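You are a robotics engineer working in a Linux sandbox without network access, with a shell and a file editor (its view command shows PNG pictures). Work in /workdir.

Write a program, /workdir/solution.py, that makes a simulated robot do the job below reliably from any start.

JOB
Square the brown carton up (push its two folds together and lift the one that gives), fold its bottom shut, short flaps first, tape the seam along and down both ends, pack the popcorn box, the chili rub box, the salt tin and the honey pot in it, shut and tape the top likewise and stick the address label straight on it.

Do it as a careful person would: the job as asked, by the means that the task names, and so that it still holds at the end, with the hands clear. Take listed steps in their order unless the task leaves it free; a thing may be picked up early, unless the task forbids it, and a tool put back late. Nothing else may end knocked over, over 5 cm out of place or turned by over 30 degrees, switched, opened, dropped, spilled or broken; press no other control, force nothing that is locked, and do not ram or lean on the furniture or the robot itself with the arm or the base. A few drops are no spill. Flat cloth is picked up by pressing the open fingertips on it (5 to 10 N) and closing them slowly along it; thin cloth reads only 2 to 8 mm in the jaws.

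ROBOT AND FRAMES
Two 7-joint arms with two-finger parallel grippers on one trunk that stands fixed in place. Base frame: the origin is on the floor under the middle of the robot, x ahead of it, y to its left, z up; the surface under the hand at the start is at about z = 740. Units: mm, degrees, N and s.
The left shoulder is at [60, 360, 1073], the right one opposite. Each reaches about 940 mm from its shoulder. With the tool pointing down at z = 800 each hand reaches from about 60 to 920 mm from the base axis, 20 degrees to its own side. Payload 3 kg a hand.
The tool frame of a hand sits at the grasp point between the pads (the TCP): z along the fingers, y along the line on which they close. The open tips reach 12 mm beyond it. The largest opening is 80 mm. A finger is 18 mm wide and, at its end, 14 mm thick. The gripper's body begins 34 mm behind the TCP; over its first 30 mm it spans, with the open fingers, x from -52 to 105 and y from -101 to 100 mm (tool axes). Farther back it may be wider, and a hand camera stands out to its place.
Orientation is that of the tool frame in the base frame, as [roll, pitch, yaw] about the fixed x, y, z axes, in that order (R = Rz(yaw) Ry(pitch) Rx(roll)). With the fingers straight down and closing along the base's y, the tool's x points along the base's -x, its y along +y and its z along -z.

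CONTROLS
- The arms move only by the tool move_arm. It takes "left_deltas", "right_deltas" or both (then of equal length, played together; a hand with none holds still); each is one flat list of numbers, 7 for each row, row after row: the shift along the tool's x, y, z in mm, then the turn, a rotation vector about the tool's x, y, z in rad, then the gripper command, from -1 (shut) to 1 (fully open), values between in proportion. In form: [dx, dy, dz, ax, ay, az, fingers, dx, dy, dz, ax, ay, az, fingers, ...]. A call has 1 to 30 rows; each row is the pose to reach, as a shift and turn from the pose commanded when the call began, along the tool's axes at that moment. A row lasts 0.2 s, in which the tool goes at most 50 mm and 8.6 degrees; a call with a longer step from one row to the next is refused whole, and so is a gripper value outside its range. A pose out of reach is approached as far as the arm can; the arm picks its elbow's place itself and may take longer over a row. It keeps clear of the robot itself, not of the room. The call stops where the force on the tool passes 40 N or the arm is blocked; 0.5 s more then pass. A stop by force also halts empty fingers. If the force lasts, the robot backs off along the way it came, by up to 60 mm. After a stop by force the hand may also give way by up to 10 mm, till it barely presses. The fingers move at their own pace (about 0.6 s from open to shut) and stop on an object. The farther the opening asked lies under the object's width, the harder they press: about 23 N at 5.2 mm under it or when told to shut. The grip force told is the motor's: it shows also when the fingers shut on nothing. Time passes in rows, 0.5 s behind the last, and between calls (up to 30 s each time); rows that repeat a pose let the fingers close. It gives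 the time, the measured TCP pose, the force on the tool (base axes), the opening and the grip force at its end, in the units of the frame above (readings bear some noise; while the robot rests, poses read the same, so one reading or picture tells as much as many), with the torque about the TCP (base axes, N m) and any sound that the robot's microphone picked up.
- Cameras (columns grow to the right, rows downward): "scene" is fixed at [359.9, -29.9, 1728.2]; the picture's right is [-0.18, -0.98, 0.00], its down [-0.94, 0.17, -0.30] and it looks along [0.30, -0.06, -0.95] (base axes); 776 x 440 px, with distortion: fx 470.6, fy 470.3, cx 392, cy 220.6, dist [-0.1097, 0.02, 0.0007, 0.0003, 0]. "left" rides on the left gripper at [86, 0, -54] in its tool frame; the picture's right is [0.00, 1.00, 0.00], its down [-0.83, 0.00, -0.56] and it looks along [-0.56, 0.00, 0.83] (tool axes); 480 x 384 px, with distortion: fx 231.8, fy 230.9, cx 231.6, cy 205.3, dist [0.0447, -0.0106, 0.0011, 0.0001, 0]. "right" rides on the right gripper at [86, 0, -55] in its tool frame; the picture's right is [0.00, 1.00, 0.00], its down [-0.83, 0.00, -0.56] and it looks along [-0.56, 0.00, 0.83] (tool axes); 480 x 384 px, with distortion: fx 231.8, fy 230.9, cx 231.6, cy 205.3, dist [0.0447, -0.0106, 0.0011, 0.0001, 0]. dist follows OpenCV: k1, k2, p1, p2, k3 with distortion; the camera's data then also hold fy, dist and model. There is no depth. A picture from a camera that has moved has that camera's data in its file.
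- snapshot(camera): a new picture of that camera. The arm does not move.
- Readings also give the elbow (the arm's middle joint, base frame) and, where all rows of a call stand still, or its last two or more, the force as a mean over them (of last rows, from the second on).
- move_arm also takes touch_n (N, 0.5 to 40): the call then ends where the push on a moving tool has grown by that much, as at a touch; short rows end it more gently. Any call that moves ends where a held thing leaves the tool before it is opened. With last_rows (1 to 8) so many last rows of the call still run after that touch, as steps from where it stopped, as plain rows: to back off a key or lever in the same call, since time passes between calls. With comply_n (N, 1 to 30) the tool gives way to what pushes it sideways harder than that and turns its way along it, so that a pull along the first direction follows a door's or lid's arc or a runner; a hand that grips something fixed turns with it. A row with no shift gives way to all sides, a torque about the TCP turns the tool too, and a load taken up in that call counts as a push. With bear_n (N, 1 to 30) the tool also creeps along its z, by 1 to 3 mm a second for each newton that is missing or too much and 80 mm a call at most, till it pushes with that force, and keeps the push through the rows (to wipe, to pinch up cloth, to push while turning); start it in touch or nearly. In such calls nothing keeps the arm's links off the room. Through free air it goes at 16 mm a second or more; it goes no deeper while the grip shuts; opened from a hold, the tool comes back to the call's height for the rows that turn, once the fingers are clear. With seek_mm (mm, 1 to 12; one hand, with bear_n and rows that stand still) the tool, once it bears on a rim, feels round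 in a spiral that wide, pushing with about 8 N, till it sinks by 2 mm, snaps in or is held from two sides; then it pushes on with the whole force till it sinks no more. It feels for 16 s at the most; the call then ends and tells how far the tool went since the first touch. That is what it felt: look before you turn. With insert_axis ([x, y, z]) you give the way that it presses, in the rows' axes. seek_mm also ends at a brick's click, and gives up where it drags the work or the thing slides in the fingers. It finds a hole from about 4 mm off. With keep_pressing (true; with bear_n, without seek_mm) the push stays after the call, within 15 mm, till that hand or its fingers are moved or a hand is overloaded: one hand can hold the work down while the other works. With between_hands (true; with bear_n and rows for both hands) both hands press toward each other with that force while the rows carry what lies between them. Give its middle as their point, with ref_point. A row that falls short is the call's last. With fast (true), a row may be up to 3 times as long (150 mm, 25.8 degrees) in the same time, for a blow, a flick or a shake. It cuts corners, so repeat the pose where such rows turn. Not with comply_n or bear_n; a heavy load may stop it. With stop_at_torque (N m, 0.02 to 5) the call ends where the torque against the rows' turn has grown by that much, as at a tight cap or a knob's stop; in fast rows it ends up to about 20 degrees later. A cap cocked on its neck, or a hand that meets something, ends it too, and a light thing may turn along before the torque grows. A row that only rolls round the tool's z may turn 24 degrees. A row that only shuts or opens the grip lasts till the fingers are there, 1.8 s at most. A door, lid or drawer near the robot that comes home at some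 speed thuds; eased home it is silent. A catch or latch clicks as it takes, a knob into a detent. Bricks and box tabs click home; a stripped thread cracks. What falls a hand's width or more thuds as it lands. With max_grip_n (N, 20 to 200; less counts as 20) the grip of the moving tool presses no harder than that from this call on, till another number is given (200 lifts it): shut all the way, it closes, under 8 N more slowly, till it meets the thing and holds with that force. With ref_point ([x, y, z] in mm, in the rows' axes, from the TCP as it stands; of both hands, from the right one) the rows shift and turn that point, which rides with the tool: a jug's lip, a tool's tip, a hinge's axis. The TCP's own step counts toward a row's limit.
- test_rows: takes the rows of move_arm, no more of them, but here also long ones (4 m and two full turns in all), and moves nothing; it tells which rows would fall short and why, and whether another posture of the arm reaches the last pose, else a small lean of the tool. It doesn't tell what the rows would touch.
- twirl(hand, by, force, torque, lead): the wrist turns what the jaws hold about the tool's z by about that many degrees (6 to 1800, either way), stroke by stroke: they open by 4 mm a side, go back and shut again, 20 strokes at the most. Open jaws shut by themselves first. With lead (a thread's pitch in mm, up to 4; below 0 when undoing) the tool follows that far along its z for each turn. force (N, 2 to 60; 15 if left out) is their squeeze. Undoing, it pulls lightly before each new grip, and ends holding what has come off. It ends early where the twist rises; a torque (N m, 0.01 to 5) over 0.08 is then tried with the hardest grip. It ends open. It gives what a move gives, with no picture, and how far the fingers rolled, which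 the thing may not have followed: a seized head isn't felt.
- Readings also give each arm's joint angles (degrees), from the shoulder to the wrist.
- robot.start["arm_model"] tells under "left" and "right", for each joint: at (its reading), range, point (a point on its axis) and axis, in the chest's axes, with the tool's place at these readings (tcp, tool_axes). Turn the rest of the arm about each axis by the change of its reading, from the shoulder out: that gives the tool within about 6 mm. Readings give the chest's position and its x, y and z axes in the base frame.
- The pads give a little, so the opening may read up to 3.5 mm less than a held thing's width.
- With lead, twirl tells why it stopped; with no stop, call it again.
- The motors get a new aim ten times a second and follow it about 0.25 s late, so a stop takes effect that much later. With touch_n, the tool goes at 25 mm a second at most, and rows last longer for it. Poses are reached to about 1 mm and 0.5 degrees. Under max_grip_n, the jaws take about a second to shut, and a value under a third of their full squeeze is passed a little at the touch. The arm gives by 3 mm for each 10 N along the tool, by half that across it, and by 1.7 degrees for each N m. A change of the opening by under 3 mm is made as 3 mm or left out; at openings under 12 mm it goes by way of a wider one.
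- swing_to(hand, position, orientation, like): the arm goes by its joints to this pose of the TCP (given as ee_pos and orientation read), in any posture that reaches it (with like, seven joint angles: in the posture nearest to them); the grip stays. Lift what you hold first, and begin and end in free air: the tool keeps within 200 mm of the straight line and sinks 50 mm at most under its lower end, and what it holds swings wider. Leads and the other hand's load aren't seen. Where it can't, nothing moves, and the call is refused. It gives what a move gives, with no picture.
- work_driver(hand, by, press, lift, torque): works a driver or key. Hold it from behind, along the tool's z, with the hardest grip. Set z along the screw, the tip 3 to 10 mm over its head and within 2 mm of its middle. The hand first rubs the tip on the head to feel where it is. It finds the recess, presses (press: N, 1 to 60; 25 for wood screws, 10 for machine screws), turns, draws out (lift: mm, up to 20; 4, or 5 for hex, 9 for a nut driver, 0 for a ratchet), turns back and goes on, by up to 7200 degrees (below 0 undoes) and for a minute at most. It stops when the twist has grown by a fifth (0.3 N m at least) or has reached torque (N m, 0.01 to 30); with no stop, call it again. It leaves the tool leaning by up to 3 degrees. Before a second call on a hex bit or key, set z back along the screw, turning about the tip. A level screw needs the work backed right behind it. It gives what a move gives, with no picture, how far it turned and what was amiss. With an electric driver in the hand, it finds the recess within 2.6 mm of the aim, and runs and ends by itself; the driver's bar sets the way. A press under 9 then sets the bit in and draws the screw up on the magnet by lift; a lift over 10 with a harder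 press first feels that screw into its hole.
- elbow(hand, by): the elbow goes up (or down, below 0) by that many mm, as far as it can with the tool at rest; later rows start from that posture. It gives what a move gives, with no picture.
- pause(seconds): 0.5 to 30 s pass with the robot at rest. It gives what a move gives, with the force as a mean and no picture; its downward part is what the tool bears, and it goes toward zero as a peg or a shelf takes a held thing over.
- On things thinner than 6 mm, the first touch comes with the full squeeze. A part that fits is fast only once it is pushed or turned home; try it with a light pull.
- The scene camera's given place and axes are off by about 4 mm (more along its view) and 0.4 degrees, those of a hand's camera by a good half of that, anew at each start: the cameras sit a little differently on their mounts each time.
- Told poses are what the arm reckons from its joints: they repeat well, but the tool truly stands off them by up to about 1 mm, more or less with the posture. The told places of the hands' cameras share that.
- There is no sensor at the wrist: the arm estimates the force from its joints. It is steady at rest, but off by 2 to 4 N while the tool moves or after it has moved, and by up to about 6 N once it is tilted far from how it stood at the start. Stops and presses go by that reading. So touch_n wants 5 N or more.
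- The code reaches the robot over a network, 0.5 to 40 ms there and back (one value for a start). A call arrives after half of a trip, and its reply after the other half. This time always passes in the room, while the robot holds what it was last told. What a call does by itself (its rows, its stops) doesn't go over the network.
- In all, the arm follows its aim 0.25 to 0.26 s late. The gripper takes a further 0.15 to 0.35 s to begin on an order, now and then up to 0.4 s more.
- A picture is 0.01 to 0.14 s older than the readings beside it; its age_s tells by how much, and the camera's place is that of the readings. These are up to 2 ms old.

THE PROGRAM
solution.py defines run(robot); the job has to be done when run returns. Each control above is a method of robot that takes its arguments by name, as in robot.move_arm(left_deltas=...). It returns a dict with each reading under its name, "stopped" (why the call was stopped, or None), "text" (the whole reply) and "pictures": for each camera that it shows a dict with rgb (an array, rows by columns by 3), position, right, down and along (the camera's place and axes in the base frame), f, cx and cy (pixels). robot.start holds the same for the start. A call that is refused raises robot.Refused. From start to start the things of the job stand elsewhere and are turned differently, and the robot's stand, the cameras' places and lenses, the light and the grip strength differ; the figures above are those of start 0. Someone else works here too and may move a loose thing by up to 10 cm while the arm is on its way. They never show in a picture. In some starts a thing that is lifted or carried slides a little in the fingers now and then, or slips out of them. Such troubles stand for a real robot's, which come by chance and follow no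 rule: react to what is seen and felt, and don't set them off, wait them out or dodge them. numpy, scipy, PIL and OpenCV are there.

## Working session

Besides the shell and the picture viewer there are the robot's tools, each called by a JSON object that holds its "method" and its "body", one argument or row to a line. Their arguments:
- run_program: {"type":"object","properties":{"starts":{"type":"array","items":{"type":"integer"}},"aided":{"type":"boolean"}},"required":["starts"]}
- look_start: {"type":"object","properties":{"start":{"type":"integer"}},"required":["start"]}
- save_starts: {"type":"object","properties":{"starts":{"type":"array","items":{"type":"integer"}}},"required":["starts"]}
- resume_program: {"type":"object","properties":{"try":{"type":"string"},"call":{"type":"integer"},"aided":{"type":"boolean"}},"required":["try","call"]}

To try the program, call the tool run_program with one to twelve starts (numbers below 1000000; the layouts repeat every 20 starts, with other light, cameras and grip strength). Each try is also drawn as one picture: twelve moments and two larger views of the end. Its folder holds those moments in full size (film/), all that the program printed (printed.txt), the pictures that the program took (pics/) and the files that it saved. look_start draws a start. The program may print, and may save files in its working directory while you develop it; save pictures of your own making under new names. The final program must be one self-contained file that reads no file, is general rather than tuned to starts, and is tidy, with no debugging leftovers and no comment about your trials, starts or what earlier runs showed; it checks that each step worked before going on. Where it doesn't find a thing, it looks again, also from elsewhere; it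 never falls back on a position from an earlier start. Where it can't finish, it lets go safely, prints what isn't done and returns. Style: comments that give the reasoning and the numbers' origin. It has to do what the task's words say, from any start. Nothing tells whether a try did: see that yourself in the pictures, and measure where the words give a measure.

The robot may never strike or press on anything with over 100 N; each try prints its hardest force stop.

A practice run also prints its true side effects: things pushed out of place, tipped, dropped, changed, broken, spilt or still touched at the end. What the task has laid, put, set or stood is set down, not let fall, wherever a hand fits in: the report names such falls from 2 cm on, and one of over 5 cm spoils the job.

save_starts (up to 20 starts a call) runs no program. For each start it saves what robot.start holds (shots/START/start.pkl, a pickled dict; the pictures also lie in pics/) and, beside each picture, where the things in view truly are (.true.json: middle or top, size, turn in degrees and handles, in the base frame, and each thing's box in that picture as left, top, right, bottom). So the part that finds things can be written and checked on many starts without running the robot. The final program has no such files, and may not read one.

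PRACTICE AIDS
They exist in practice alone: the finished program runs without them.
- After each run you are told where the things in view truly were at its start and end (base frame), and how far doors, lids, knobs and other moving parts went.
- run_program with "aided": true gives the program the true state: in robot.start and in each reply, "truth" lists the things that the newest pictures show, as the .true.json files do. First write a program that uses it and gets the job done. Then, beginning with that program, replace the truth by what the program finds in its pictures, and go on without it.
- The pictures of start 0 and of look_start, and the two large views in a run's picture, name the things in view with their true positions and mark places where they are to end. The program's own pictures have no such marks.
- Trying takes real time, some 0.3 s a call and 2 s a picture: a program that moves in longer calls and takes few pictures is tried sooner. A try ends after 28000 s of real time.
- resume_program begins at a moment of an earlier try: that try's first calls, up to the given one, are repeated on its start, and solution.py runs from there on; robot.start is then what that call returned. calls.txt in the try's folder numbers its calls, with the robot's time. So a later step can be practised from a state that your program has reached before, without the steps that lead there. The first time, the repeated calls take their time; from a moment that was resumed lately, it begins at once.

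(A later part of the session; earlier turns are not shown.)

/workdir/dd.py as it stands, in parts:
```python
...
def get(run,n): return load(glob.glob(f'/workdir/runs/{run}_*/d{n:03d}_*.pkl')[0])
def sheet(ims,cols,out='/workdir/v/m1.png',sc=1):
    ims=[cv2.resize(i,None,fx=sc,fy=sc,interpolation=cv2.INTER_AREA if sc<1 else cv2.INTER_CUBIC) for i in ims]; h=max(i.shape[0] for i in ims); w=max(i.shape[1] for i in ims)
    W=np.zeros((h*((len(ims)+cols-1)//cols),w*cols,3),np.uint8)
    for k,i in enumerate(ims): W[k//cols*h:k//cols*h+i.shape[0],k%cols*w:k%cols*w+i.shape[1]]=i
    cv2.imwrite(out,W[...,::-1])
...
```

```bash
cd /workdir && cat src/c_job.py
```

```text
# ---------------------------------------------------------------------------- the job
SQUARING = Sleeve(np.array([560.0, -203.0]), -60.0, 2.0)
LEFT_SHOULDER = np.array([60.0, 360.0])
STAND_AT, PACK_AT, TAPE_AT = np.array([595.0, -215.0]), np.array([600.0, -240.0]), np.array([605.0, -215.0])
FOLD_HEADING, TAPE_HEADING = 55.0, 10.0
FLIP_AT = np.array([620.0, -340.0])
GUN_REST = Thing(np.array([585.0, -712.0]), 0.0)
ROLLER = (-180.5, -32.5, 0)
Packing = namedtuple("Packing", "grip_offset pick_lean place_lean across floor")
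PACKING = {"popcorn box": Packing(-8, 12, 20, 37, 747), "chili rub box": Packing(15, 18, 20, 9, 747),
           "salt tin": Packing(0, 16, 16, 44, 785), "honey pot": Packing(0, 12, 12, -10, 779)}


class Job:
    def __init__(self, robot):
        self.arms = Arms(robot)
        self.sight = Sight(robot)
        self.sleeve = self.box = self.gun_home = None

    # ------------------------------------------------------------------ looking
    def watch(self, target, bearing=90):
        to_shoulder = point(LEFT_SHOULDER, target[2]) - target - 135 * level(bearing)
        target = target + unit(to_shoulder) * max(0, np.linalg.norm(to_shoulder) - 775)
        self.arms.go({hand: (target + 135 * side + 290 * Z, leaning(side, 12))
                      for hand, side in sides(level(bearing))}, jaws={"left": 80, "right": 80})
        for hand, wanted in (("left", 42), ("right", -40)):
            joints = self.arms.joints(hand)
            if bearing == 90 and abs(joints[0] - wanted) > 15:
                self.arms.swing(hand, self.arms.aim[hand], joints + (wanted - joints[0]) * np.array([1, 0, -1, 0, 0, 0, 0]))
        return [self.sight.picture(hand) for hand in HANDS]

    def see_sleeve(self, expected, bearing=90):
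        middle = point(expected.fold, TABLE + 75 * sn(expected.ring)) + level(expected.yaw) * (110 + 75 * cs(expected.ring))
        self.sleeve = self.sight.sleeve(self.watch(middle, bearing), expected)
        return self.sleeve

    def see_box(self, **change):
        expected = self.box._replace(**change)
        self.box = self.sight.box(self.watch(point(expected.centre, expected.rim + 10)), expected)
        return self.box

    # ------------------------------------------------------------------ the tape gun
    def take_gun(self, expected):
        arms = self.arms
        arms.go({"right": (point(expected.xy, 1000) - 20 * level(expected.yaw), leaning(-level(expected.yaw), 0))})
        gun = self.sight.gun([self.sight.picture("right")], expected)
        axes = leaning(-level(gun.yaw), 0)
        arms.go({"right": (point(gun.xy, 870), axes)}, jaws={"right": 60})
        gun = self.sight.gun([self.sight.picture("right")], gun)
        axes = leaning(-level(gun.yaw), 0)
        arms.go({"right": (point(gun.xy, 820), axes)}, {"right": (point(gun.xy, 769), axes)}, step=15)
        if not 17 < arms.grip("right", 0) < 26:
            raise Trouble("the tape gun's handle is not in the jaws")
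        return gun

    def lay_gun(self, place, height):
        arms = self.arms
        axes = leaning(-level(place.yaw), 0)
        arms.go({"right": (point(place.xy, height), axes)}, {"right": (point(place.xy, 785), axes)}, step=25)
        arms.go({"right": (point(place.xy, 769), axes)}, step=5)
        arms.grip("right", 60)
        arms.shift(right=140 * Z)

    def clear_gun(self):
        self.gun_home = self.take_gun(Thing(np.array([620.0, -570.0]), 0.0))
        self.arms.shift(right=16 * Z)
        self.lay_gun(GUN_REST, 785)

    # ------------------------------------------------------------------ squaring up
    def drag_sleeve(self):
        arms, sleeve = self.arms, self.sleeve
        middle = point(sleeve.fold, TABLE) + 180 * level(sleeve.yaw)
        goal = point(SQUARING.fold, TABLE) + 180 * level(SQUARING.yaw)

        def both(k, up):
            u = level(sleeve.yaw + (SQUARING.yaw - sleeve.yaw) * k)
            centre = middle + (goal - middle) * k
            near = np.cross(u, Z)
            return {"left": placed(INNER_EDGE, centre - 110 * u + 35 * near + Z * (9.5 + up), leaning(level(-45), -12)),
                    "right": placed(OUTER_EDGE, centre + 150 * u + Z * (12.5 + up), leaning(level(-110), 5))}

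        arms.go(both(0, 60), jaws={"left": 0, "right": 0})
        up = arms.feel(lambda up: both(0, up), (10, -1, -2.5, -4, -5.5, -7),
                       lambda: (arms.force("left") + arms.force("right"))[2] / 2, 7)
        if up is None:
            raise Trouble("the flat carton is not under the fingers")
        arms.go(*[both(k / 6, up) for k in range(1, 7)], step=12, turn=3)
        arms.go(both(1, 120))

    def pop_sleeve(self):
        arms, sleeve = self.arms, self.sleeve
        u, fold = level(sleeve.yaw), point(sleeve.fold, TABLE)

        def both(ring, squeeze, up=0, up_left=0):
            far = fold + u * (221 + 150 * cs(ring) - squeeze) + Z * (2 + 150 * (sn(ring) - sn(2)) + up)
            return {"left": placed(INNER_EDGE, fold + u * (squeeze - 1) + Z * (1.5 + up_left), leaning(-u, 0)),
                    "right": placed(OUTER_EDGE, far, leaning(-u, 0))}

        arms.go(both(2, -15, 120, 120), jaws={"left": 50, "right": 50})
        arms.go(both(2, -15), step=20)
        squeeze = arms.feel(lambda s: both(2, s), (-6, *range(4, 28, 2)),
                            lambda: (arms.force("right") - arms.force("left")) @ u / 2, 25)
        if squeeze is None:
            raise Trouble("the folds give no resistance")
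        arms.go(*[both(ring, squeeze * k, -3) for ring, k in
                  ((5, 1), (10, 0.93), (20, 0.6), (30, 0.33), (40, 0.2), (47, 0.13))], rows=3)
        arms.go(both(30, 0), both(15, -4), both(10, -20), both(10, -20, 100, 100), rows=2)

    def overbend_sleeve(self):
        arms, sleeve = self.arms, self.sleeve
        u, fold = level(sleeve.yaw), point(sleeve.fold, TABLE)

        def stop(ring, inward, up=0):
            inward += min(0, 70 * cs(ring) / sn(ring) - 26.5)
            return {"left": placed(INNER_EDGE, fold + u * (inward - 1) + Z * (6.2 + up), leaning(-u, 15))}

        def cradle(ring, outward, up=0):
            axes = frame(-u * sn(12) - Z * cs(12), np.cross(u, Z))
            drop = 80 * sn(12)
            along = 221 + 150 * cs(ring) + outward + np.clip(-drop * cs(ring) / sn(ring), 0, 10)
            return {"right": placed((0, -40, 12), fold + u * along + Z * (7 + 150 * sn(ring) - drop + up), axes)}

        arms.go({**stop(12, -12, 100), **cradle(12, 15, 100)}, jaws={"left": 50, "right": 80})
        arms.go({**stop(12, -12), **cradle(12, 15)}, step=15)
        arms.go(*[{**stop(ring, 2), **cradle(ring, -2, 1)} for ring in np.linspace(12, 92, 22)])
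        arms.go(cradle(92, -2, -8), step=2)
        arms.go(stop(92, -10, 15), step=8)
        arms.go(stop(92, -20, 80), stop(92, -60, 140), stop(92, -200, 250))
        arms.go(*[cradle(ring, -2, -8) for ring in np.linspace(92, 130, 14)])
        arms.wait(4)
        arms.go(*[cradle(ring, 0, up) for ring, up in ((125, -6), (115, -6), (105, -4), (95, 0), (85, 6), (75, 15))], rows=2)
        arms.go(cradle(75, 30, 100))

    def stand_sleeve(self):
        arms, sleeve = self.arms, self.sleeve
        u, away = level(sleeve.yaw), level(sleeve.yaw + 90)
        wall = u * cs(sleeve.ring) + Z * sn(sleeve.ring)
        centre = point(sleeve.fold, TABLE + 2) + 110 * u + 75 * wall
        pinch = centre + 110 * u - 109 * away
        axes = frame(away * sn(65) - wall * cs(65), -away - wall)
        arms.go({"left": (np.array([520.0, 100.0, 1120.0]), leaning(Y, 0)),
                 "right": (pinch - 70 * axes[:, 2] + 200 * Z, axes)}, jaws={"right": 40})
        arms.go({"right": (pinch - 70 * axes[:, 2] + 40 * Z, axes)}, {"right": (pinch - 45 * axes[:, 2], axes)})
        arms.go({"right": (pinch, axes)}, step=12)
        if not 1 < arms.grip("right", 0) < 7:
            raise Trouble("the flap is not in the jaws")

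        def carried(tilt, yaw, xy):
            turn = turned(Z, yaw) @ turned(-u, tilt)
            height = (75 * sn(sleeve.ring) + 3) * cs(tilt) + 129 * sn(tilt) + 1
            return {"right": (point(xy, TABLE + height) + turn @ (pinch - centre), turn @ axes)}

        upright = np.array([620.0, -280.0])
        arms.go(*[carried(90 * k, 0, centre[:2] + (upright - centre[:2]) * k) for k in np.linspace(0, 1, 16)[1:]])
        start, upright_axes = arms.aim["right"]
        yaw = FOLD_HEADING - 180 - sleeve.yaw

        def towed(k):
            at = point(upright + (STAND_AT - upright) * k, start[2]) + 111.5 * level(sleeve.yaw + yaw * k)
            return {"right": (at, turned(Z, (yaw + 78 - sleeve.ring) * k) @ upright_axes)}

        arms.go(*[towed(k) for k in np.linspace(0, 1, 13)[1:]])
        arms.grip("right", 40)
        arms.shift(right=-60 * arms.aim["right"][1][:, 2] + 40 * Z)
        self.box = Box(STAND_AT, FOLD_HEADING, -12.0, (0, 0), (0, 0), True)

    # ------------------------------------------------------------------ flaps
    def fold_short_flaps(self):
        arms, box = self.arms, self.box
        centre, across = point(box.centre, box.rim - 4), level(box.heading + 90)

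        def both(inward, up, lean):
            station = {}
            for hand, end in sides(level(box.heading)):
                axes = frame(-end * sn(lean) - Z * cs(lean), across)
                finger = (0, -40 * np.sign(axes[:, 1] @ end), 12)
                station[hand] = placed(finger, centre + end * (109 - inward) + Z * up, axes)
            return station

        arms.go(both(-30, 130, 20), jaws={"left": 80, "right": 80})
        arms.go(both(-30, 40, 20), step=20)
        arms.go(*[both(*at) for at in ((5, 38, 20), (25, 28, 20), (32, 12, 18), (32, 0, 15), (26, -26, 8), (17, -36, 6))], rows=3)
        arms.wait(12)
        arms.go(both(26, -26, 8), both(32, 0, 15), both(32, 45, 20), both(10, 130, 20), rows=2)

    def push_long_flaps(self, angle, lean, outward=0, up=0):
        box, station = self.box, {}
        for (hand, side), flap in zip(sides(level(box.heading + 90)), box.long_flaps):
            at = max(angle, min(flap, 0))
            edge = point(box.centre, box.rim) + side * (78.5 - 76 * sn(at) + outward) + Z * (76 * cs(at) + up)
            station[hand] = placed((-9, 0, -6), edge, leaning(side, lean))
        return station

    def press_long_flaps(self, inward, up):
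        box = self.box
        return {hand: placed(INNER_EDGE, point(box.centre, box.rim + up) + side * (77 - inward), leaning(side, 40))
                for hand, side in sides(level(box.heading + 90))}

    def raise_long_flaps(self):
        arms, push, press = self.arms, self.push_long_flaps, self.press_long_flaps
        arms.go(push(-90, 20, 18, 80), jaws={"left": 80, "right": 80})
        arms.go(push(-90, 20, 18), step=15)
        arms.go(push(-70, 20), push(-55, 22), push(-40, 26), push(-20, 32), press(10, 55), press(32, 45), rows=3)
        arms.wait(3)
        arms.go(press(-30, 60), press(-50, 130), rows=2)

    def fold_long_flaps(self):
        arms, push, press = self.arms, self.push_long_flaps, self.press_long_flaps
        arms.go(push(-90, 32, 20, 70), jaws={"left": 80, "right": 80})
        arms.go(push(-90, 32, 20), step=15)
        arms.go(*[press(*at) for at in ((10, 55), (28, 47), (42, 35), (50, 24), (52, 17), (52, 9))], rows=3)
        arms.wait(8)
        arms.go(press(30, 40), press(-30, 60), press(-40, 130), rows=2)

    def splay_long_flaps(self):
        arms, box = self.arms, self.box
        centre = point(box.centre, box.rim)

        def both(angle, up=0):
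            station = {}
            for hand, side in sides(level(box.heading + 90)):
                axes = leaning(side, 20)
                inner = -side * cs(angle) + Z * sn(angle)
                on_flap = centre + 77 * side + 55 * (side * sn(angle) + Z * cs(angle))
                station[hand] = placed(TIP, on_flap + inner * (1.5 + 9 * abs(inner @ axes[:, 0])) + Z * up, axes)
            return station

        arms.go(both(0, 90), jaws={"left": 80, "right": 80})
        arms.go(both(-22, 50), both(-22), rows=4)
        arms.go(*[both(angle) for angle in (*range(0, 124, 15), 124)], rows=2)
        arms.wait(8)
        arms.go(both(110), both(90), both(60, 10), both(60, 110), rows=2)

    # ------------------------------------------------------------------ moving the carton
    def flip_box(self):
        arms, box = self.arms, self.box

        def both(xy, heading, up, half, lean, roll=0):
            across = level(heading + 90)
            turn, edge = turned(across, roll), np.sign(90.001 - lean)
            return {hand: placed((-9 * edge, 0, 12), point(xy, 869 + up) + side * half + turn @ Z * (9 * edge - 25),
                                 turn @ leaning(side, lean)) for hand, side in sides(across)}

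        across = level(box.heading + 90)
        here = (box.centre + across[:2] * min(0, (FLIP_AT - box.centre) @ across[:2] + 20), box.heading)
        arms.go(both(box.centre, box.heading, 130, 110, 40), jaws={"left": 80, "right": 80})
        arms.go(both(box.centre, box.heading, 35, 95, 40), both(box.centre, box.heading, 35, 80, 40), step=30)
        arms.go(both(*here, 35, 80, 40), step=15)
        arms.go(both(*here, 25, 92, 45), both(*here, 0, 92, 75))
        half = arms.feel(lambda half: both(*here, 0, half, 75), (85, 77, 75, 73, 71, 69, 67),
                         lambda: (arms.force("left") - arms.force("right")) @ across / 2, 13)
        if half is None:
            raise Trouble("the carton is not between the hands")
        arms.go(*[both(here[0] + (FLIP_AT - here[0]) * k, box.heading * (1 - k), 90 * min(1, 2 * k), half,
                       75 + 15 * max(0, 2 * k - 1)) for k in np.linspace(0, 1, 11)[1:]])
        arms.go(*[both(FLIP_AT, 0, 90, half, 90, roll) for roll in np.linspace(0, 180, 27)[1:]])
        arms.go(*[both(FLIP_AT, 0, 90 - 70 * k, half, 90 + 15 * k, 180) for k in np.linspace(0, 1, 6)[1:]])
        arms.go(both(FLIP_AT, 0, -66, half, 105, 180), step=18)
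        arms.go(both(FLIP_AT, 0, -76, half, 105, 180), step=3)
        arms.go(both(FLIP_AT, 0, -76, 100, 105, 180), step=4)
        arms.go(both(FLIP_AT, 0, 10, 135, 105, 180))
        arms.go({hand: (point(FLIP_AT, 1040) + 230 * side, leaning(-X, 0)) for hand, side in sides(Y)})
        self.box = Box(FLIP_AT, 0.0, 0.0, (0, 0), (0, 0), False)

    def pull_box(self, goal, heading):
        arms, box = self.arms, self.box

        def hand(k, up=0):
            now = box.heading + (heading - box.heading) * k
            centre = point(box.centre + (goal - box.centre) * k, box.rim + 60 + up)
            return {"right": (centre - 77 * level(now + 90), leaning(-level(now), 0))}

        arms.go({"left": (arms.aim["left"][0] + 120 * Y, arms.aim["left"][1]), **hand(0, 90)}, jaws={"right": 80})
        arms.go(hand(0), step=20)
        if not 1 < arms.grip("right", 0) < 7:
            raise Trouble("the flap is not in the jaws")
        arms.go(*[hand(k / 12) for k in range(1, 13)])
        arms.grip("right", 60)
        arms.go(hand(1, 90))
        self.see_box(centre=goal, heading=heading)

    # ------------------------------------------------------------------ taping
    def tape_seam(self, gun_to):
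        arms, box = self.arms, self.box
        top, run, left = point(box.centre, box.rim + 2), -level(box.heading), level(box.heading + 90)

        def hold_both(along, up):
            return {"left": placed(OUTER_EDGE, top + run * along + Z * up, frame(-Z * cs(20) - run * sn(20), run))}

        def hold_side(up, outward=0):
            return {"left": placed(OUTER_EDGE, top + left * (60 + outward) + run * outward + Z * up, leaning(left, 30))}

        def gun(along, up, tilt):
            tail = Z * cs(tilt) + run * sn(tilt)
            return {"right": placed(ROLLER, top + run * along + Z * up, frame(left, tail))}

        def weight():
            return arms.force("left")[2]

        arms.shift(left=120 * Y)
        self.take_gun(GUN_REST)
        arms.go({"right": (point(GUN_REST.xy, 1000), DOWN), **hold_both(85, 130)}, step=30)
        arms.go(hold_both(85, 56), step=20)
        arms.feel(lambda up: hold_both(85, up), (50, -11, -13, -15, -17), weight, 20)
        carry = {"right": (np.array([520.0, -560.0, 1100.0]), DOWN)}
        hang = {"right": (np.array([520.0, -450.0, 1150.0]), gun(0, 0, 0)["right"][1])}
        arms.go(carry, hang, gun(-100, 130, -10), gun(-145, 40, -10))
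        arms.go(gun(-135, -55, -10), step=15)
        self.mark("free")
        arms.go(gun(-119, -55, -10), step=3)
        self.mark("far")
        arms.go(*[gun(*at) for at in ((-119, -45, -10), (-119, -30, -10), (-119, -15, -10), (-119, -5, -10), (-122, 5, -10),
                                      (-120, 14, -10), (-112, 20, -5), (-104, 14, 0), (-104, 8, 0))], rows=3)
        self.mark("top")
        arms.go(gun(8, 8, 0), step=6)
        self.mark("mid")
        arms.go(hold_both(85, 20), step=6)
        arms.go(hold_both(150, 100), hold_side(80, 60), hold_side(25))
        arms.feel(hold_side, (15, -9, -11, -13, -15), weight, 16)
        self.mark("side")
        arms.go(*[gun(*at) for at in ((40, 8, 5), (60, 8, 10), (80, 10, 10), (100, 11, 10), (112, 12, 15), (122, 12, 15),
                                      (132, 6, 30), (134, -5, 55), (128, -10, 62))], rows=3)
        self.mark("round")
        for at in ((118, -10, 62), (118, -58, 62), (119, -58, 50), (120, -58, 42), (121, -58, 36), (123, -58, 30),
                   (123, -63, 30), (140, -63, 30), (180, -40, 30)):
            arms.go(gun(*at), step=4, turn=3)
            self.mark(at)
        arms.go(gun(170, 90, 10))
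        arms.go({**hang, **hold_side(120)})
        arms.go(carry)
        self.mark("cut")
        self.lay_gun(gun_to, 1000)

    def mark(self, tag):
        pass

    # ------------------------------------------------------------------ packing
    def pack(self, name):
        arms, box, how, height = self.arms, self.box, PACKING[name], GOODS[name].height
        survey = {"left": (np.array([690.0, 85.0, 990.0]), frame(X * sn(15) - Z * cs(15), X))}
        arms.go(survey, jaws={"left": 80})
        thing = self.sight.good([self.sight.picture("left")], name, None)

        def at_thing(up):
            ahead = level(thing.yaw)
            return {"left": (point(thing.xy, BOARD + height - 4 + up) + ahead * how.grip_offset,
                             frame(ahead * sn(how.pick_lean) - Z * cs(how.pick_lean), ahead))}

        def in_box(z):
            ahead = level(box.heading - 90)
            return {"left": (point(box.centre, z) + ahead * how.across,
                             frame(ahead * sn(how.place_lean) - Z * cs(how.place_lean), ahead))}

        arms.go(at_thing(70))
        thing = self.sight.good([self.sight.picture("left")], name, thing)
        arms.go(at_thing(35), at_thing(0), step=12)
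        if abs(arms.grip("left", 0) - GOODS[name].width + 1.5) > 4:
            raise Trouble(f"the {name} is not in the jaws")
        arms.shift(left=(990 - arms.aim["left"][0][2]) * Z - 40 * X)
        arms.go(in_box(990))
        self.mark(name)
        arms.go(in_box(how.floor + height + 8), step=15)
        arms.go(in_box(how.floor + height - 8), step=2, touch_n=6)
        arms.grip("left", 80)
        arms.go(in_box(990), step=20)
        self.mark("packed")

    # ------------------------------------------------------------------ the label
    def stick_label(self):
        arms, box = self.arms, self.box
        arms.go({"left": (np.array([540.0, 110.0, 1010.0]), leaning(Y, 0)),
                 "right": (np.array([600.0, -560.0, 1050.0]), leaning(-Y, 0))})
        label = self.sight.label([self.sight.picture("left")])
        slant = turned(Y, -max(0, -8 - label.yaw))

        def hand(origin, heading, along, up, tilt):
            ahead = level(heading)
            axes = frame(ahead * cs(tilt) - Z * sn(tilt), level(heading + 90))
            return {"left": placed(TIP, origin + ahead * along + Z * up, axes @ slant.T)}

        end = point(label.xy, FEEDER) - 57 * level(label.yaw)
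        arms.grip("left", 32)
        arms.swing("left", hand(end, label.yaw, -20, 140, 28)["left"], [50, 23, 0, 142, -125, 50, 75])
        arms.go(hand(end, label.yaw, -30, 50, 28))
        self.mark("label near")
        arms.go(hand(end, label.yaw, -22, 18, 28), step=15)
        arms.go(hand(end, label.yaw, 13, 7, 28), step=6)
        arms.grip("left", 0)
        self.mark("pinched")
        arms.go(*[hand(end, label.yaw, along, up, 28) for along, up in ((15, 15), (20, 35), (26, 60), (28, 90), (28, 150))], rows=4)
        spot = point(box.centre, box.rim + 2) + 36 * level(box.heading + 90)
        arms.go(hand(spot, box.heading, -14, 130, 28))
        self.mark("label over")
        arms.go(*[hand(spot, box.heading, *at) for at in ((-14, 78, 28), (-14, 68, 28), (-26, 54, 32), (-34, 40, 38),
                                                          (-39, 30, 42), (-39, 22, 45))], step=4)
        arms.grip("left", 16)
        arms.go(*[hand(spot, box.heading, along, up, 45) for along, up in ((-48, 25), (-58, 32), (-70, 42))], step=3)
        arms.go(hand(spot, box.heading, -90, 70, 45), hand(spot, box.heading, -90, 180, 45))
        arms.swing("left", (np.array([540.0, 50.0, 1100.0]), leaning(Y, 0)), [-20, 10, 0, 115, 0, 55, -105])

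    # ------------------------------------------------------------------ all of it
    def survey(self):
        self.see_sleeve(Sleeve(np.array([640.0, -80.0]), -97.0, 2.0))
        self.see_sleeve(self.sleeve, 150)

    def place_sleeve(self):
        for _ in range(3):
            self.see_sleeve(self.sleeve)
            if np.linalg.norm(self.sleeve.fold - SQUARING.fold) < 10 and abs(self.sleeve.yaw - SQUARING.yaw) < 3:
                break
            self.drag_sleeve()
            self.sleeve = SQUARING

    def square_up(self):
        self.pop_sleeve()
        self.see_sleeve(self.sleeve._replace(ring=16))
        self.overbend_sleeve()
        self.see_sleeve(self.sleeve._replace(ring=80))

    def stand_up(self):
        self.stand_sleeve()
        self.see_box()

    def shut_short_flaps(self):
        for _ in range(3):
            self.fold_short_flaps()
            if min(self.see_box(skew=0, short_flaps=(90, 90)).short_flaps) > 85:
                break

    def shut_long_flaps(self):
        if min(self.box.long_flaps) < -30:
            self.raise_long_flaps()
            self.see_box(long_flaps=(0, 0))
        self.pull_box(TAPE_AT, TAPE_HEADING)
        self.fold_long_flaps()
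        self.see_box(long_flaps=(48, 48))

    def tape(self):
        self.tape_seam(GUN_REST if self.box.bottom_up else self.gun_home)
        self.see_box(long_flaps=(90, 90))

    def turn_over(self):
        self.flip_box()
        self.see_box()

    def open_wide(self):
        self.pull_box(PACK_AT, FOLD_HEADING)
        self.splay_long_flaps()
        self.see_box(long_flaps=(-70, -70))

    def pack_all(self):
        self.arms.go({"right": (np.array([600.0, -560.0, 1050.0]), leaning(-Y, 0))})
        for name in PACKING:
            self.pack(name)
        self.see_box()

    def label(self):
        self.stick_label()
        self.see_box()

    def steps(self):
        return [self.survey, self.clear_gun, self.place_sleeve, self.square_up, self.stand_up, self.shut_short_flaps,
                self.shut_long_flaps, self.tape, self.turn_over, self.open_wide, self.pack_all, self.shut_short_flaps,
                self.shut_long_flaps, self.tape, self.label]

    def run(self):
        for step in self.steps():
            step()


def run(robot):
    Job(robot).run()
```

```bash
cd /workdir && cat dev.py && cat dd.py && cat vis0.py && cat lg.sh && cat x_shoot.py x1.py
```

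```text
"""dev harness: truth eyes, logging, data capture"""
import numpy as np, pickle, cv2, traceback, time, os, sys
import kin
C='brown carton'
def hd(a): return np.array([np.cos(np.radians(a)),np.sin(np.radians(a)),0.])
def wrap(a,p=360): return (a+p/2)%p-p/2
def ring(T):
    for k in('left wall','right wall'):
        if f'{C} {k}' in T: return T[f'{C} {k}']['now']
    return 180-T[f'{C} back wall']['now']
def t_sleeve(T):
    th=ring(T)
    if C in T: yaw=T[C]['yaw']; A=np.array(T[C]['centre'])-110*hd(yaw)
    else:
        w=T[f'{C} back wall']; yaw=np.degrees(np.arctan2(-w['axis'][1],-w['axis'][0]))-90; A=np.array(w['centre'])-(110+150*np.cos(np.radians(th)))*hd(yaw)
    return A[:2],yaw,th
def t_box(T,h0):
    f=T[C]; yaw=f['yaw']; th=ring(T); c=np.array(f['centre'],float)
    w=[T[k] for k in(f'{C} left wall',f'{C} right wall',f'{C} back wall') if k in T][0]
    s=np.sign(np.cross(hd(yaw),np.array(w['centre'])-c)[2]); cen=c+75*hd(yaw+s*th)+1.75*hd(yaw+s*90)
    up=f['centre'][2]>830; h=h0+wrap(yaw-h0,180); same=abs(wrap(yaw-h))<90; e='bottom' if up else 'top'
    g=lambda k: T.get(f'{C} {k} {e} flap',{}).get('now',np.nan)
    sh=(g('right'),g('left')) if same else (g('left'),g('right'))
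    lo=(g('back'),g('front')) if (s>0)==same else (g('front'),g('back'))
    return cen[:2],h,s*(th-90),sh,lo,up
def t_gun(T):
    g=T['red tape gun']; y=g['yaw']; return (np.array(g['centre'])-39*hd(y)-18*hd(y+90))[:2],y
def t_thing(T,name):
    g=T[name]; return np.array(g['centre'][:2],float),wrap(g['yaw']+90,180)
def fmt(x):
    if isinstance(x,(tuple,list,np.ndarray)): return '('+','.join(fmt(v) for v in x)+')'
    if isinstance(x,(bool,np.bool_,str)) or x is None: return str(x)
    return f'{x:.1f}'.rstrip('0').rstrip('.')
LOG=[]; TRUTH=os.path.exists('/workdir/use_truth')
def log(*a):
    with open('log.txt','a') as f: print(*a,file=f)
def patch(G):
    Sight,Arms,Job=G['Sight'],G['Arms'],G['Job']; S={'n':0,'T':{},'calls':0}
    truth_mode=G.get('USE_TRUTH',False)
    def picture(self,camera):
        r=self.robot.snapshot(camera=camera); S['calls']+=1; p=dict(r['pictures'][camera]); p['truth']={t['name']:t for t in r.get('truth') or []}; p['camera']=camera
        p['q']={h:S['job'].arms.joints(h) for h in('left','right')}; p['tool']={h:S['job'].arms.pose(h) for h in('left','right')}
        return p
    def save(kind,pics,**kw):
        P=[]
        for p in pics:
            p=dict(p); p['png']=cv2.imencode('.png',p.pop('rgb')[...,::-1])[1]; P.append({k:v for k,v in p.items() if k in('png','truth','camera','q','tool','position','right','down','along','f','fy','cx','cy','dist')})
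        pickle.dump(dict(kind=kind,pics=P,**kw),open(f"d{S['n']:03d}_{kind}.pkl",'wb')); S['n']+=1
    def merged(self,pics,need):
        T={}
        for p in pics: T.update(p['truth'])
        if need not in T and S['aided']:
            T={**{t['name']:t for t in self.robot.snapshot(camera='scene').get('truth') or []},**T}; S['calls']+=1
        return T
    def wrapf(kind,tf,make,need):
        real=getattr(Sight,kind,None)
        def f(self,pics,*args):
            T=merged(self,pics,need(args)) if truth_mode else {k:v for p in pics for k,v in p['truth'].items()}
            try: t=make(*tf(T,args))
            except (KeyError,IndexError): t=None
            if t is not None and kind=='box':
                e=args[0]; fill=lambda a,b: tuple(y if np.isnan(x) else x for x,y in zip(a,b)); t=t._replace(short_flaps=fill(t.short_flaps,e.short_flaps),long_flaps=fill(t.long_flaps,e.long_flaps))
            save(kind,pics,args=[tuple(a) if isinstance(a,tuple) else a for a in args],true=None if t is None else tuple(t),T=T)
            if truth_mode: out=t
            else: t0=time.time(); out=real(self,pics,*args)
            log(f"[{S['calls']}] d{S['n']-1} {kind}",args[0] if kind=='good' else '',fmt(out),'' if truth_mode else f'TRUE {fmt(t)} {time.time()-t0:.1f}s')
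            if kind in('box','sleeve'): log('      q',fmt(S['job'].arms.joints('left').round()),fmt(S['job'].arms.joints('right').round()),'aimerr',[fmt(S['job'].arms.aim[h][0]-S['job'].arms.pose(h)[0]) for h in('left','right')])
            return out
        setattr(Sight,kind,f)
    Sight.picture=picture
    wrapf('sleeve',lambda T,a:t_sleeve(T),G['Sleeve'],lambda a:C)
    wrapf('box',lambda T,a:t_box(T,a[0].heading),G['Box'],lambda a:C)
    wrapf('gun',lambda T,a:t_gun(T),G['Thing'],lambda a:'red tape gun')
    wrapf('good',lambda T,a:t_thing(T,a[0]),G['Thing'],lambda a:a[0])
    wrapf('label',lambda T,a:t_thing(T,'address label'),G['Thing'],lambda a:'address label')
    play=Arms.play
    def play2(self,paths,options):
        Q={h:self.joints(h) for h in('left','right')}; w=(999,0,0,0); n=len(next(iter(paths.values())))
        for k in list(range(0,n,2))+[n-1]:
            for h,P in paths.items(): Q[h],_=kin.ik(h,*P[k],Q[h],it=4)
            w=min(w,kin.clear(Q['left'],Q['right'])+(k,))
        fr=[f for f in traceback.extract_stack() if f.filename==G['run'].__code__.co_filename and f.name not in('go','<genexpr>','feel','shift','grip')][-1]; at=f'{fr.name}:{fr.lineno}'
        if w[0]<12: log(f'   CLEAR {w[0]:.0f} L{w[1]} R{w[2]} row {w[3]}/{n} {at}')
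        S['calls']+=1
        try: return play(self,paths,options)
        finally:
            t=self.now['text']; extra=[l for l in t.split('\n') if any(w in l.lower() for w in('sound','heard','thud','click','slip','reach','left the'))]
            if self.now['stopped'] or extra: log(f"   [{S['calls']}] {at} STOP",self.now['stopped'],extra)
            m=min(kin.margin(h,self.joints(h)) for h in paths)
            if m<2: log(f'   LIMIT {at}',[fmt(self.joints(h).round()) for h in paths])
    Arms.play=play2
    for nm in('wait','swing'):
        def mk(f):
            def g(self,*a,**k): S['calls']+=1; return f(self,*a,**k)
            return g
        setattr(Arms,nm,mk(getattr(Arms,nm)))
    feel=Arms.feel
    def feel2(self,station,depths,push,enough):
        vals=[]
        def p(): vals.append(push()); return vals[-1]
        d=feel(self,station,depths,p,enough); log('   feel',sys._getframe(1).f_code.co_name,d,fmt(np.array(vals[1:])-vals[0])); return d
    Arms.feel=feel2
    def mark(self,tag):
        a=self.arms; log(f"   [{S['calls']}] {tag} L",fmt(a.force('left')),'R',fmt(a.force('right')),'w',a.width('left'),a.width('right'))
        if tag in G.get('SHOOT',()):
            pics=[self.sight.picture(h) for h in('left','right')]; T={k:v for p in pics for k,v in p['truth'].items()}; save('mark',pics,tag=tag,T=T)
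            for h,names in(('right',('red tape gun',)),('left',('address label','popcorn box','chili rub box','salt tin','honey pot'))):
                p,R=a.pose(h)
                for n in names:
                    if n in T and np.linalg.norm(T[n]['centre']-p)<70: log('      in hand',n,fmt(R.T@(T[n]['centre']-p)),T[n].get('yaw'),T[n].get('tilt'))
    Job.mark=mark
    init=Job.__init__
    def init2(self,robot):
        S['job']=self; S['aided']='truth' in robot.start; S['calls']=G.get('CALL0',0)
        if 'left_ee_pos' not in robot.start: robot.start=robot.pause(seconds=0.5); S['calls']+=1
        init(self,robot)
    Job.__init__=init2
    run0=G['run']
    def run(robot):
        t0=time.time()
        try: (G.get('experiment') or run0)(robot)
        except Exception as e:
            log('EXC',repr(e),[f'{f.name}:{f.lineno}' for f in traceback.extract_tb(e.__traceback__)][2:]); print('EXC',repr(e)[:200],[f'{f.name}:{f.lineno}' for f in traceback.extract_tb(e.__traceback__)][2:4])
        log('real',round(time.time()-t0),'cpu',round(time.process_time()))
    run.__code__=run.__code__.replace(co_filename=run0.__code__.co_filename) if False else run.__code__
    G['run_dev']=run
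import pickle,glob,cv2,numpy as np
def load(f):
    d=pickle.load(open(f,'rb'))
    for p in d['pics']: p['rgb']=np.ascontiguousarray(cv2.imdecode(p['png'],1)[...,::-1])
    return d
def get(run,n): return load(glob.glob(f'/workdir/runs/{run}_*/d{n:03d}_*.pkl')[0])
def sheet(ims,cols,out='/workdir/v/m1.png',sc=1):
    ims=[cv2.resize(i,None,fx=sc,fy=sc,interpolation=cv2.INTER_AREA if sc<1 else cv2.INTER_CUBIC) for i in ims]; h=max(i.shape[0] for i in ims); w=max(i.shape[1] for i in ims)
    W=np.zeros((h*((len(ims)+cols-1)//cols),w*cols,3),np.uint8)
    for k,i in enumerate(ims): W[k//cols*h:k//cols*h+i.shape[0],k%cols*w:k%cols*w+i.shape[1]]=i
    cv2.imwrite(out,W[...,::-1])
if __name__=='__main__':
    import sys
    sheet([p['rgb'] for n in sys.argv[3:] for p in get(sys.argv[1],int(n))['pics']],int(sys.argv[2]))
import numpy as np, cv2, pickle, json
from PIL import Image
def project(p,P):
    P=np.asarray(P,float); d=P-np.asarray(p['position']); z=d@np.asarray(p['along']); x=d@np.asarray(p['right'])/z; y=d@np.asarray(p['down'])/z
    k1,k2,p1,p2,k3=p['dist']; r=x*x+y*y; k=1+r*(k1+r*(k2+r*k3))
    u=x*k+2*p1*x*y+p2*(r+2*x*x); v=y*k+p1*(r+2*y*y)+2*p2*x*y
    out=np.stack([p['f']*u+p['cx'],p['fy']*v+p['cy']],-1); out[(z<=0)|(r>2.5)]=-1000
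    return out
def ray(p,uv):
    K=np.array([[p['f'],0,p['cx']],[0,p['fy'],p['cy']],[0,0,1]])
    q=cv2.undistortPoints(np.asarray(uv,float).reshape(-1,1,2),K,np.asarray(p['dist'],float)).reshape(-1,2)
    return q[:,:1]*p['right']+q[:,1:]*p['down']+p['along']
def ortho(p,o,a,b,na,nb,s=1.0,grid=0):
    """image col along a, row along b, origin o at top-left, s mm per px"""
    i,j=np.meshgrid(np.arange(int(na/s)),np.arange(int(nb/s)))
    P=np.asarray(o,float)+i[...,None]*s*np.asarray(a,float)+j[...,None]*s*np.asarray(b,float)
    uv=project(p,P).astype(np.float32)
    im=cv2.remap(p['rgb'],uv[...,0],uv[...,1],cv2.INTER_CUBIC)
    if grid:
        for g in range(0,int(na),grid):
            for h in range(0,int(nb),grid):
                cv2.circle(im,(int(g/s),int(h/s)),1,(0,255,255),-1)
    return im
def loadpic(png):
    p=json.load(open(png[:-4]+'.json')); p={k:(np.array(v) if isinstance(v,list) else v) for k,v in p.items()}; p['rgb']=np.array(Image.open(png).convert('RGB')); return p
#!/bin/bash
grep -hv '^  File\|^    [a-zA-Z^~]\|^       \|^     *[~^]\|^Traceback' /workdir/runs/$1*/log.txt | cut -c1-${2:-200}
SHOOT=('free','cut','label over','label near','packed','popcorn box','chili rub box','salt tin','honey pot')
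SHOOT=('free','cut','label over','label near','packed','popcorn box','chili rub box','salt tin','honey pot')
CALL0=55
def experiment(robot):
    j=Job(robot); j.sleeve=Sleeve(np.array([555,-198.7]),-60,82); j.gun_home=Thing(np.array([619.7,-596.4]),2)
    for s in j.steps()[4:]: s()
```

```bash
cd /workdir && ls runs | tail -8 && ls runs/059*/ && python dd.py 059 4 0 1 6 7 8 9 && cp v/m1.png v/a1.png && python dd.py 059 4 10 11 16 17 18 19 && cp v/m1.png v/a2.png
```

```text
053_start14
054_start14
055_start14
056_start0
057_start0
057_start5
058_start0
059_start5
calls.txt
d000_sleeve.pkl
d001_sleeve.pkl
d002_gun.pkl
d003_gun.pkl
d004_sleeve.pkl
d005_sleeve.pkl
d006_sleeve.pkl
d007_sleeve.pkl
d008_box.pkl
d009_box.pkl
d010_box.pkl
d011_box.pkl
d012_gun.pkl
d013_gun.pkl
d014_mark.pkl
d015_mark.pkl
d016_box.pkl
d017_box.pkl
d018_box.pkl
d019_box.pkl
d020_good.pkl
d021_good.pkl
d022_mark.pkl
film
film.png
log.txt
pics
printed.txt
solution.py
```

View /workdir/v/a1.png

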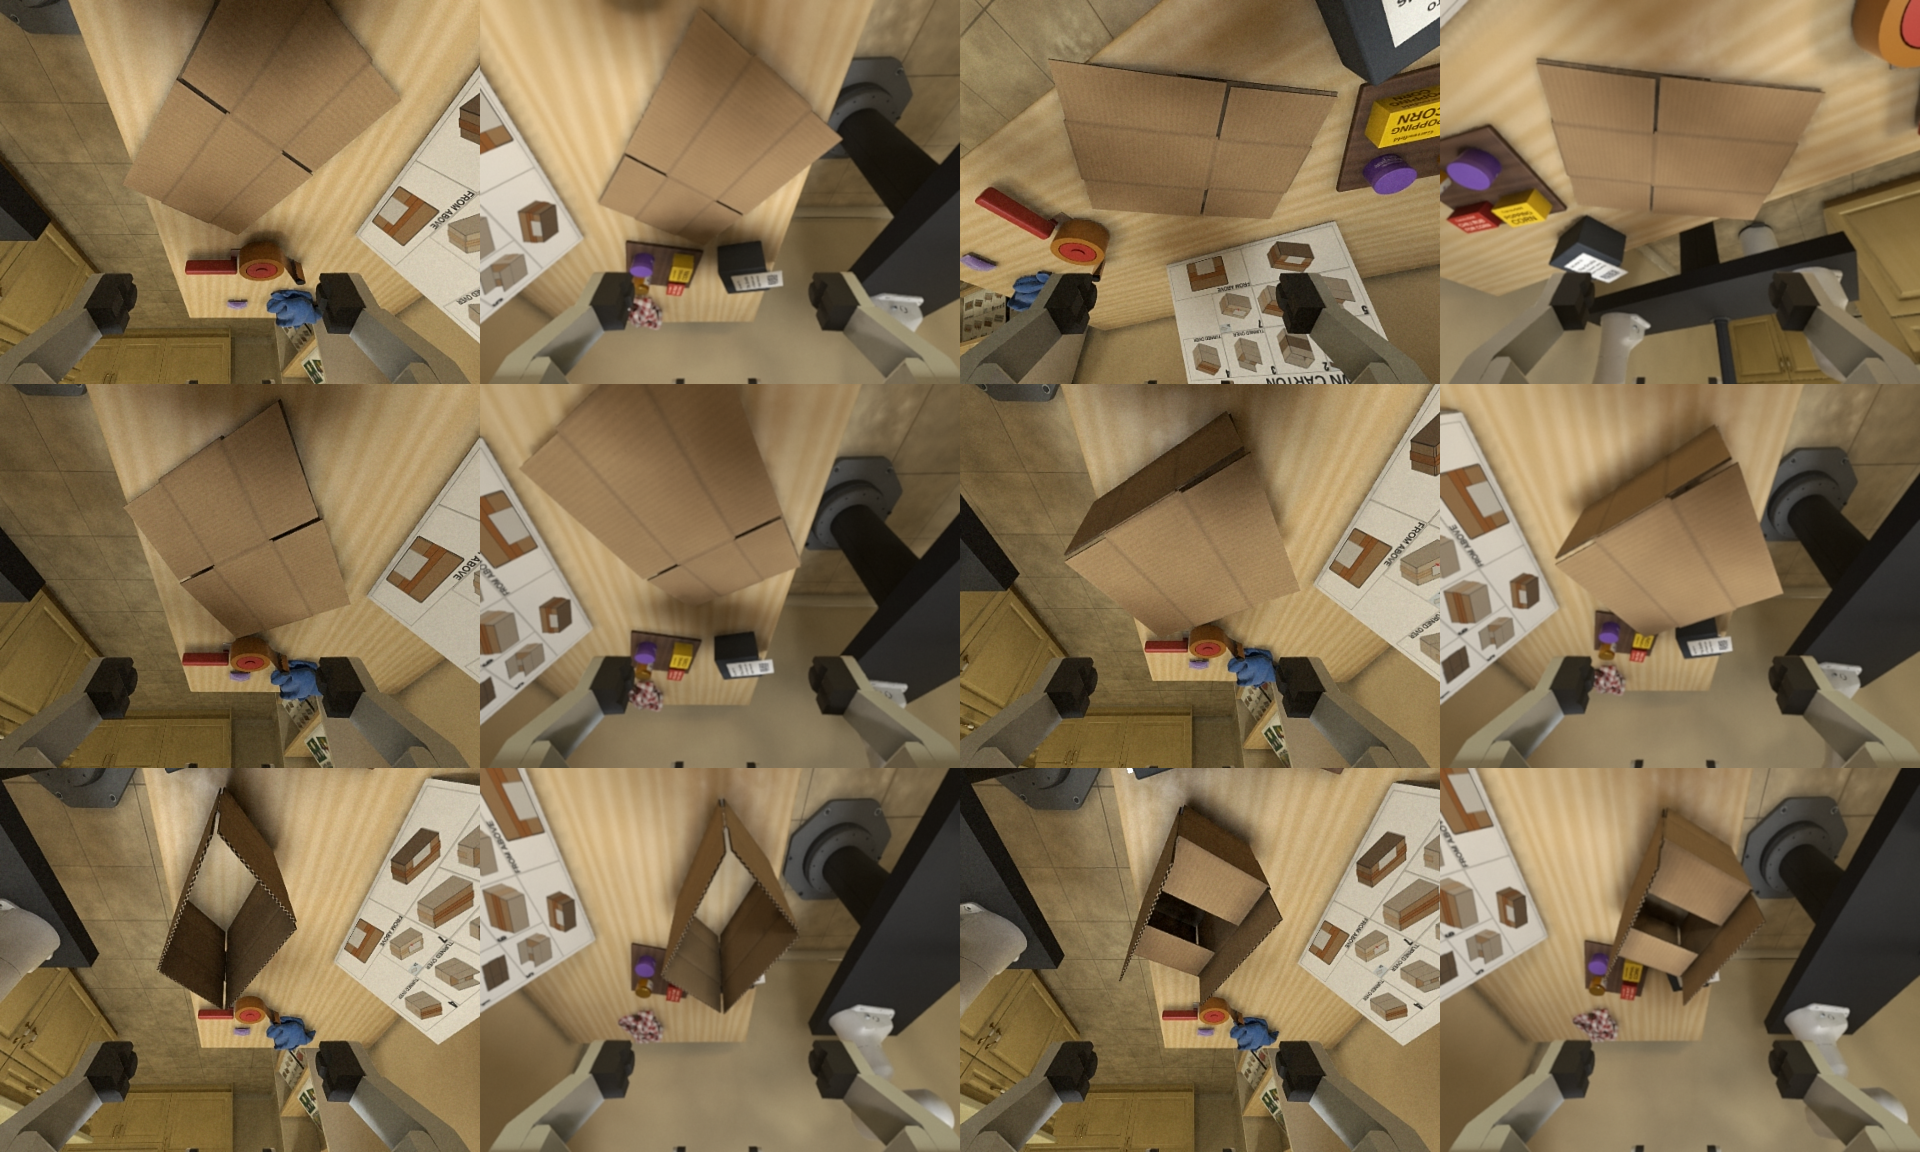

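View /workdir/v/a2.png

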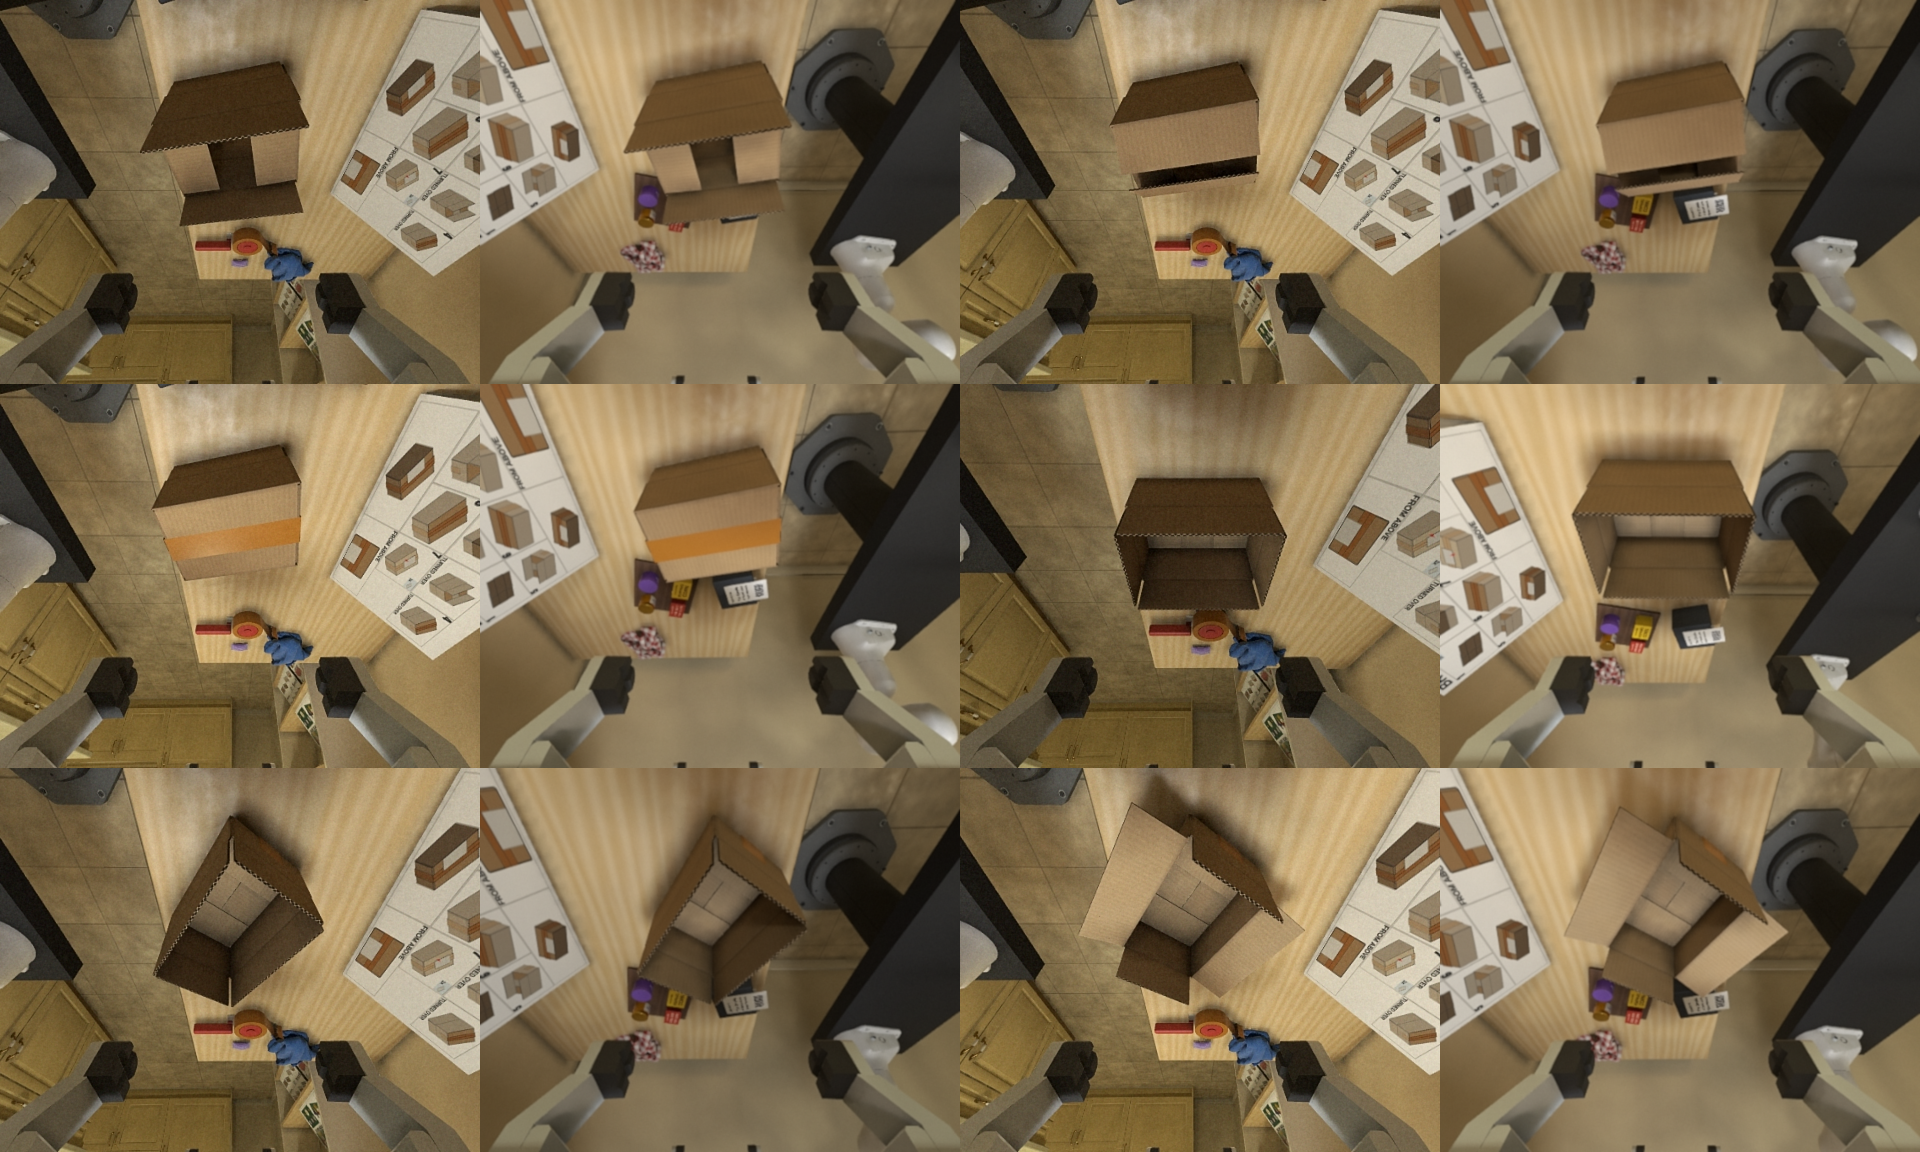

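```bash
cd /workdir && python - <<'E'
import dd
ims=[]
for r,n in (('059',2),('059',3),('059',12),('059',13),('059',20),('059',21),('059',22),('059',14),('059',15)):
    ims+=[p['rgb'] for p in dd.get(r,n)['pics']]
dd.sheet(ims,4)
d=dd.get('059',20)
for k,v in d['T'].items(): print(k,{a:b for a,b in v.items() if a in('centre','size','yaw','top')})
print(dd.get('059',3)['T']['red tape gun'])
E
ls runs/056*/ runs/057*/ runs/058* | tr '\n' ' '
```

```text
brown carton {'centre': [536.0, -195.0, 795.0], 'size': [220.0, 106.0, 4.0], 'yaw': 55.0}
popcorn box {'centre': [701.0, 49.0, 771.0], 'size': [72.0, 50.0, 38.0], 'yaw': -104.0}
brown carton inside {'top': [599.0, -239.0, 748.0], 'size': [208.0, 138.0], 'yaw': 55.0}
chili rub box {'centre': [727.0, 152.0, 768.0], 'size': [72.0, 46.0, 32.0], 'yaw': -104.0}
salt tin {'centre': [795.0, 28.0, 772.0], 'size': [53.0, 53.0, 40.0], 'yaw': -104.0}
honey pot {'centre': [819.0, 125.0, 775.0], 'size': [49.0, 49.0, 46.0], 'yaw': -104.0}
address label {'centre': [513.0, 32.0, 815.0], 'size': [76.0, 114.0, 0.0], 'yaw': -76.0}
gift board {'centre': [760.0, 89.0, 746.0], 'size': [210.0, 190.0, 12.0], 'yaw': -104.0}
brown carton right top flap {'centre': [663.0, -146.0, 882.0]}
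label feeder {'centre': [538.0, 38.0, 777.0], 'size': [120.0, 118.0, 75.0], 'yaw': -76.0}
brown carton left top flap {'centre': [536.0, -330.0, 882.0]}
brown carton right wall {'centre': [663.0, -146.0, 795.0]}
red tape gun {'centre': [626.0, -695.0, 769.0], 'size': [307.0, 125.0, 58.0], 'yaw': 0.0}
brown carton back top flap {'centre': [693.0, -302.0, 860.0]}
brown carton front top flap {'centre': [506.0, -174.0, 859.0]}
brown carton left wall {'centre': [536.0, -330.0, 795.0]}
{'name': 'red tape gun', 'centre': [655.0, -557.0, 769.0], 'size': [307.0, 125.0, 58.0], 'yaw': 0.0, 'tilt': 0, 'foot_top_z': [740.0, 798.0], 'handles': [[562.0, -575.0, 769.0]]}
runs/056_start0/: calls.txt d000_sleeve.pkl d001_sleeve.pkl d002_gun.pkl d003_gun.pkl d004_sleeve.pkl film film.png log.txt pics printed.txt solution.py  runs/057_start0/: calls.txt d000_sleeve.pkl d001_sleeve.pkl d002_gun.pkl d003_gun.pkl d004_sleeve.pkl d005_sleeve.pkl d006_sleeve.pkl d007_sleeve.pkl d008_box.pkl d009_box.pkl film film.png log.txt pics printed.txt solution.py  runs/057_start5/: calls.txt d000_sleeve.pkl d001_sleeve.pkl d002_gun.pkl d003_gun.pkl d004_sleeve.pkl film film.png log.txt pics printed.txt solution.py  runs/058_start0: calls.txt d000_box.pkl d001_box.pkl d002_box.pkl d003_box.pkl d004_gun.pkl d005_gun.pkl film film.png log.txt pics printed.txt solution.py 
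```

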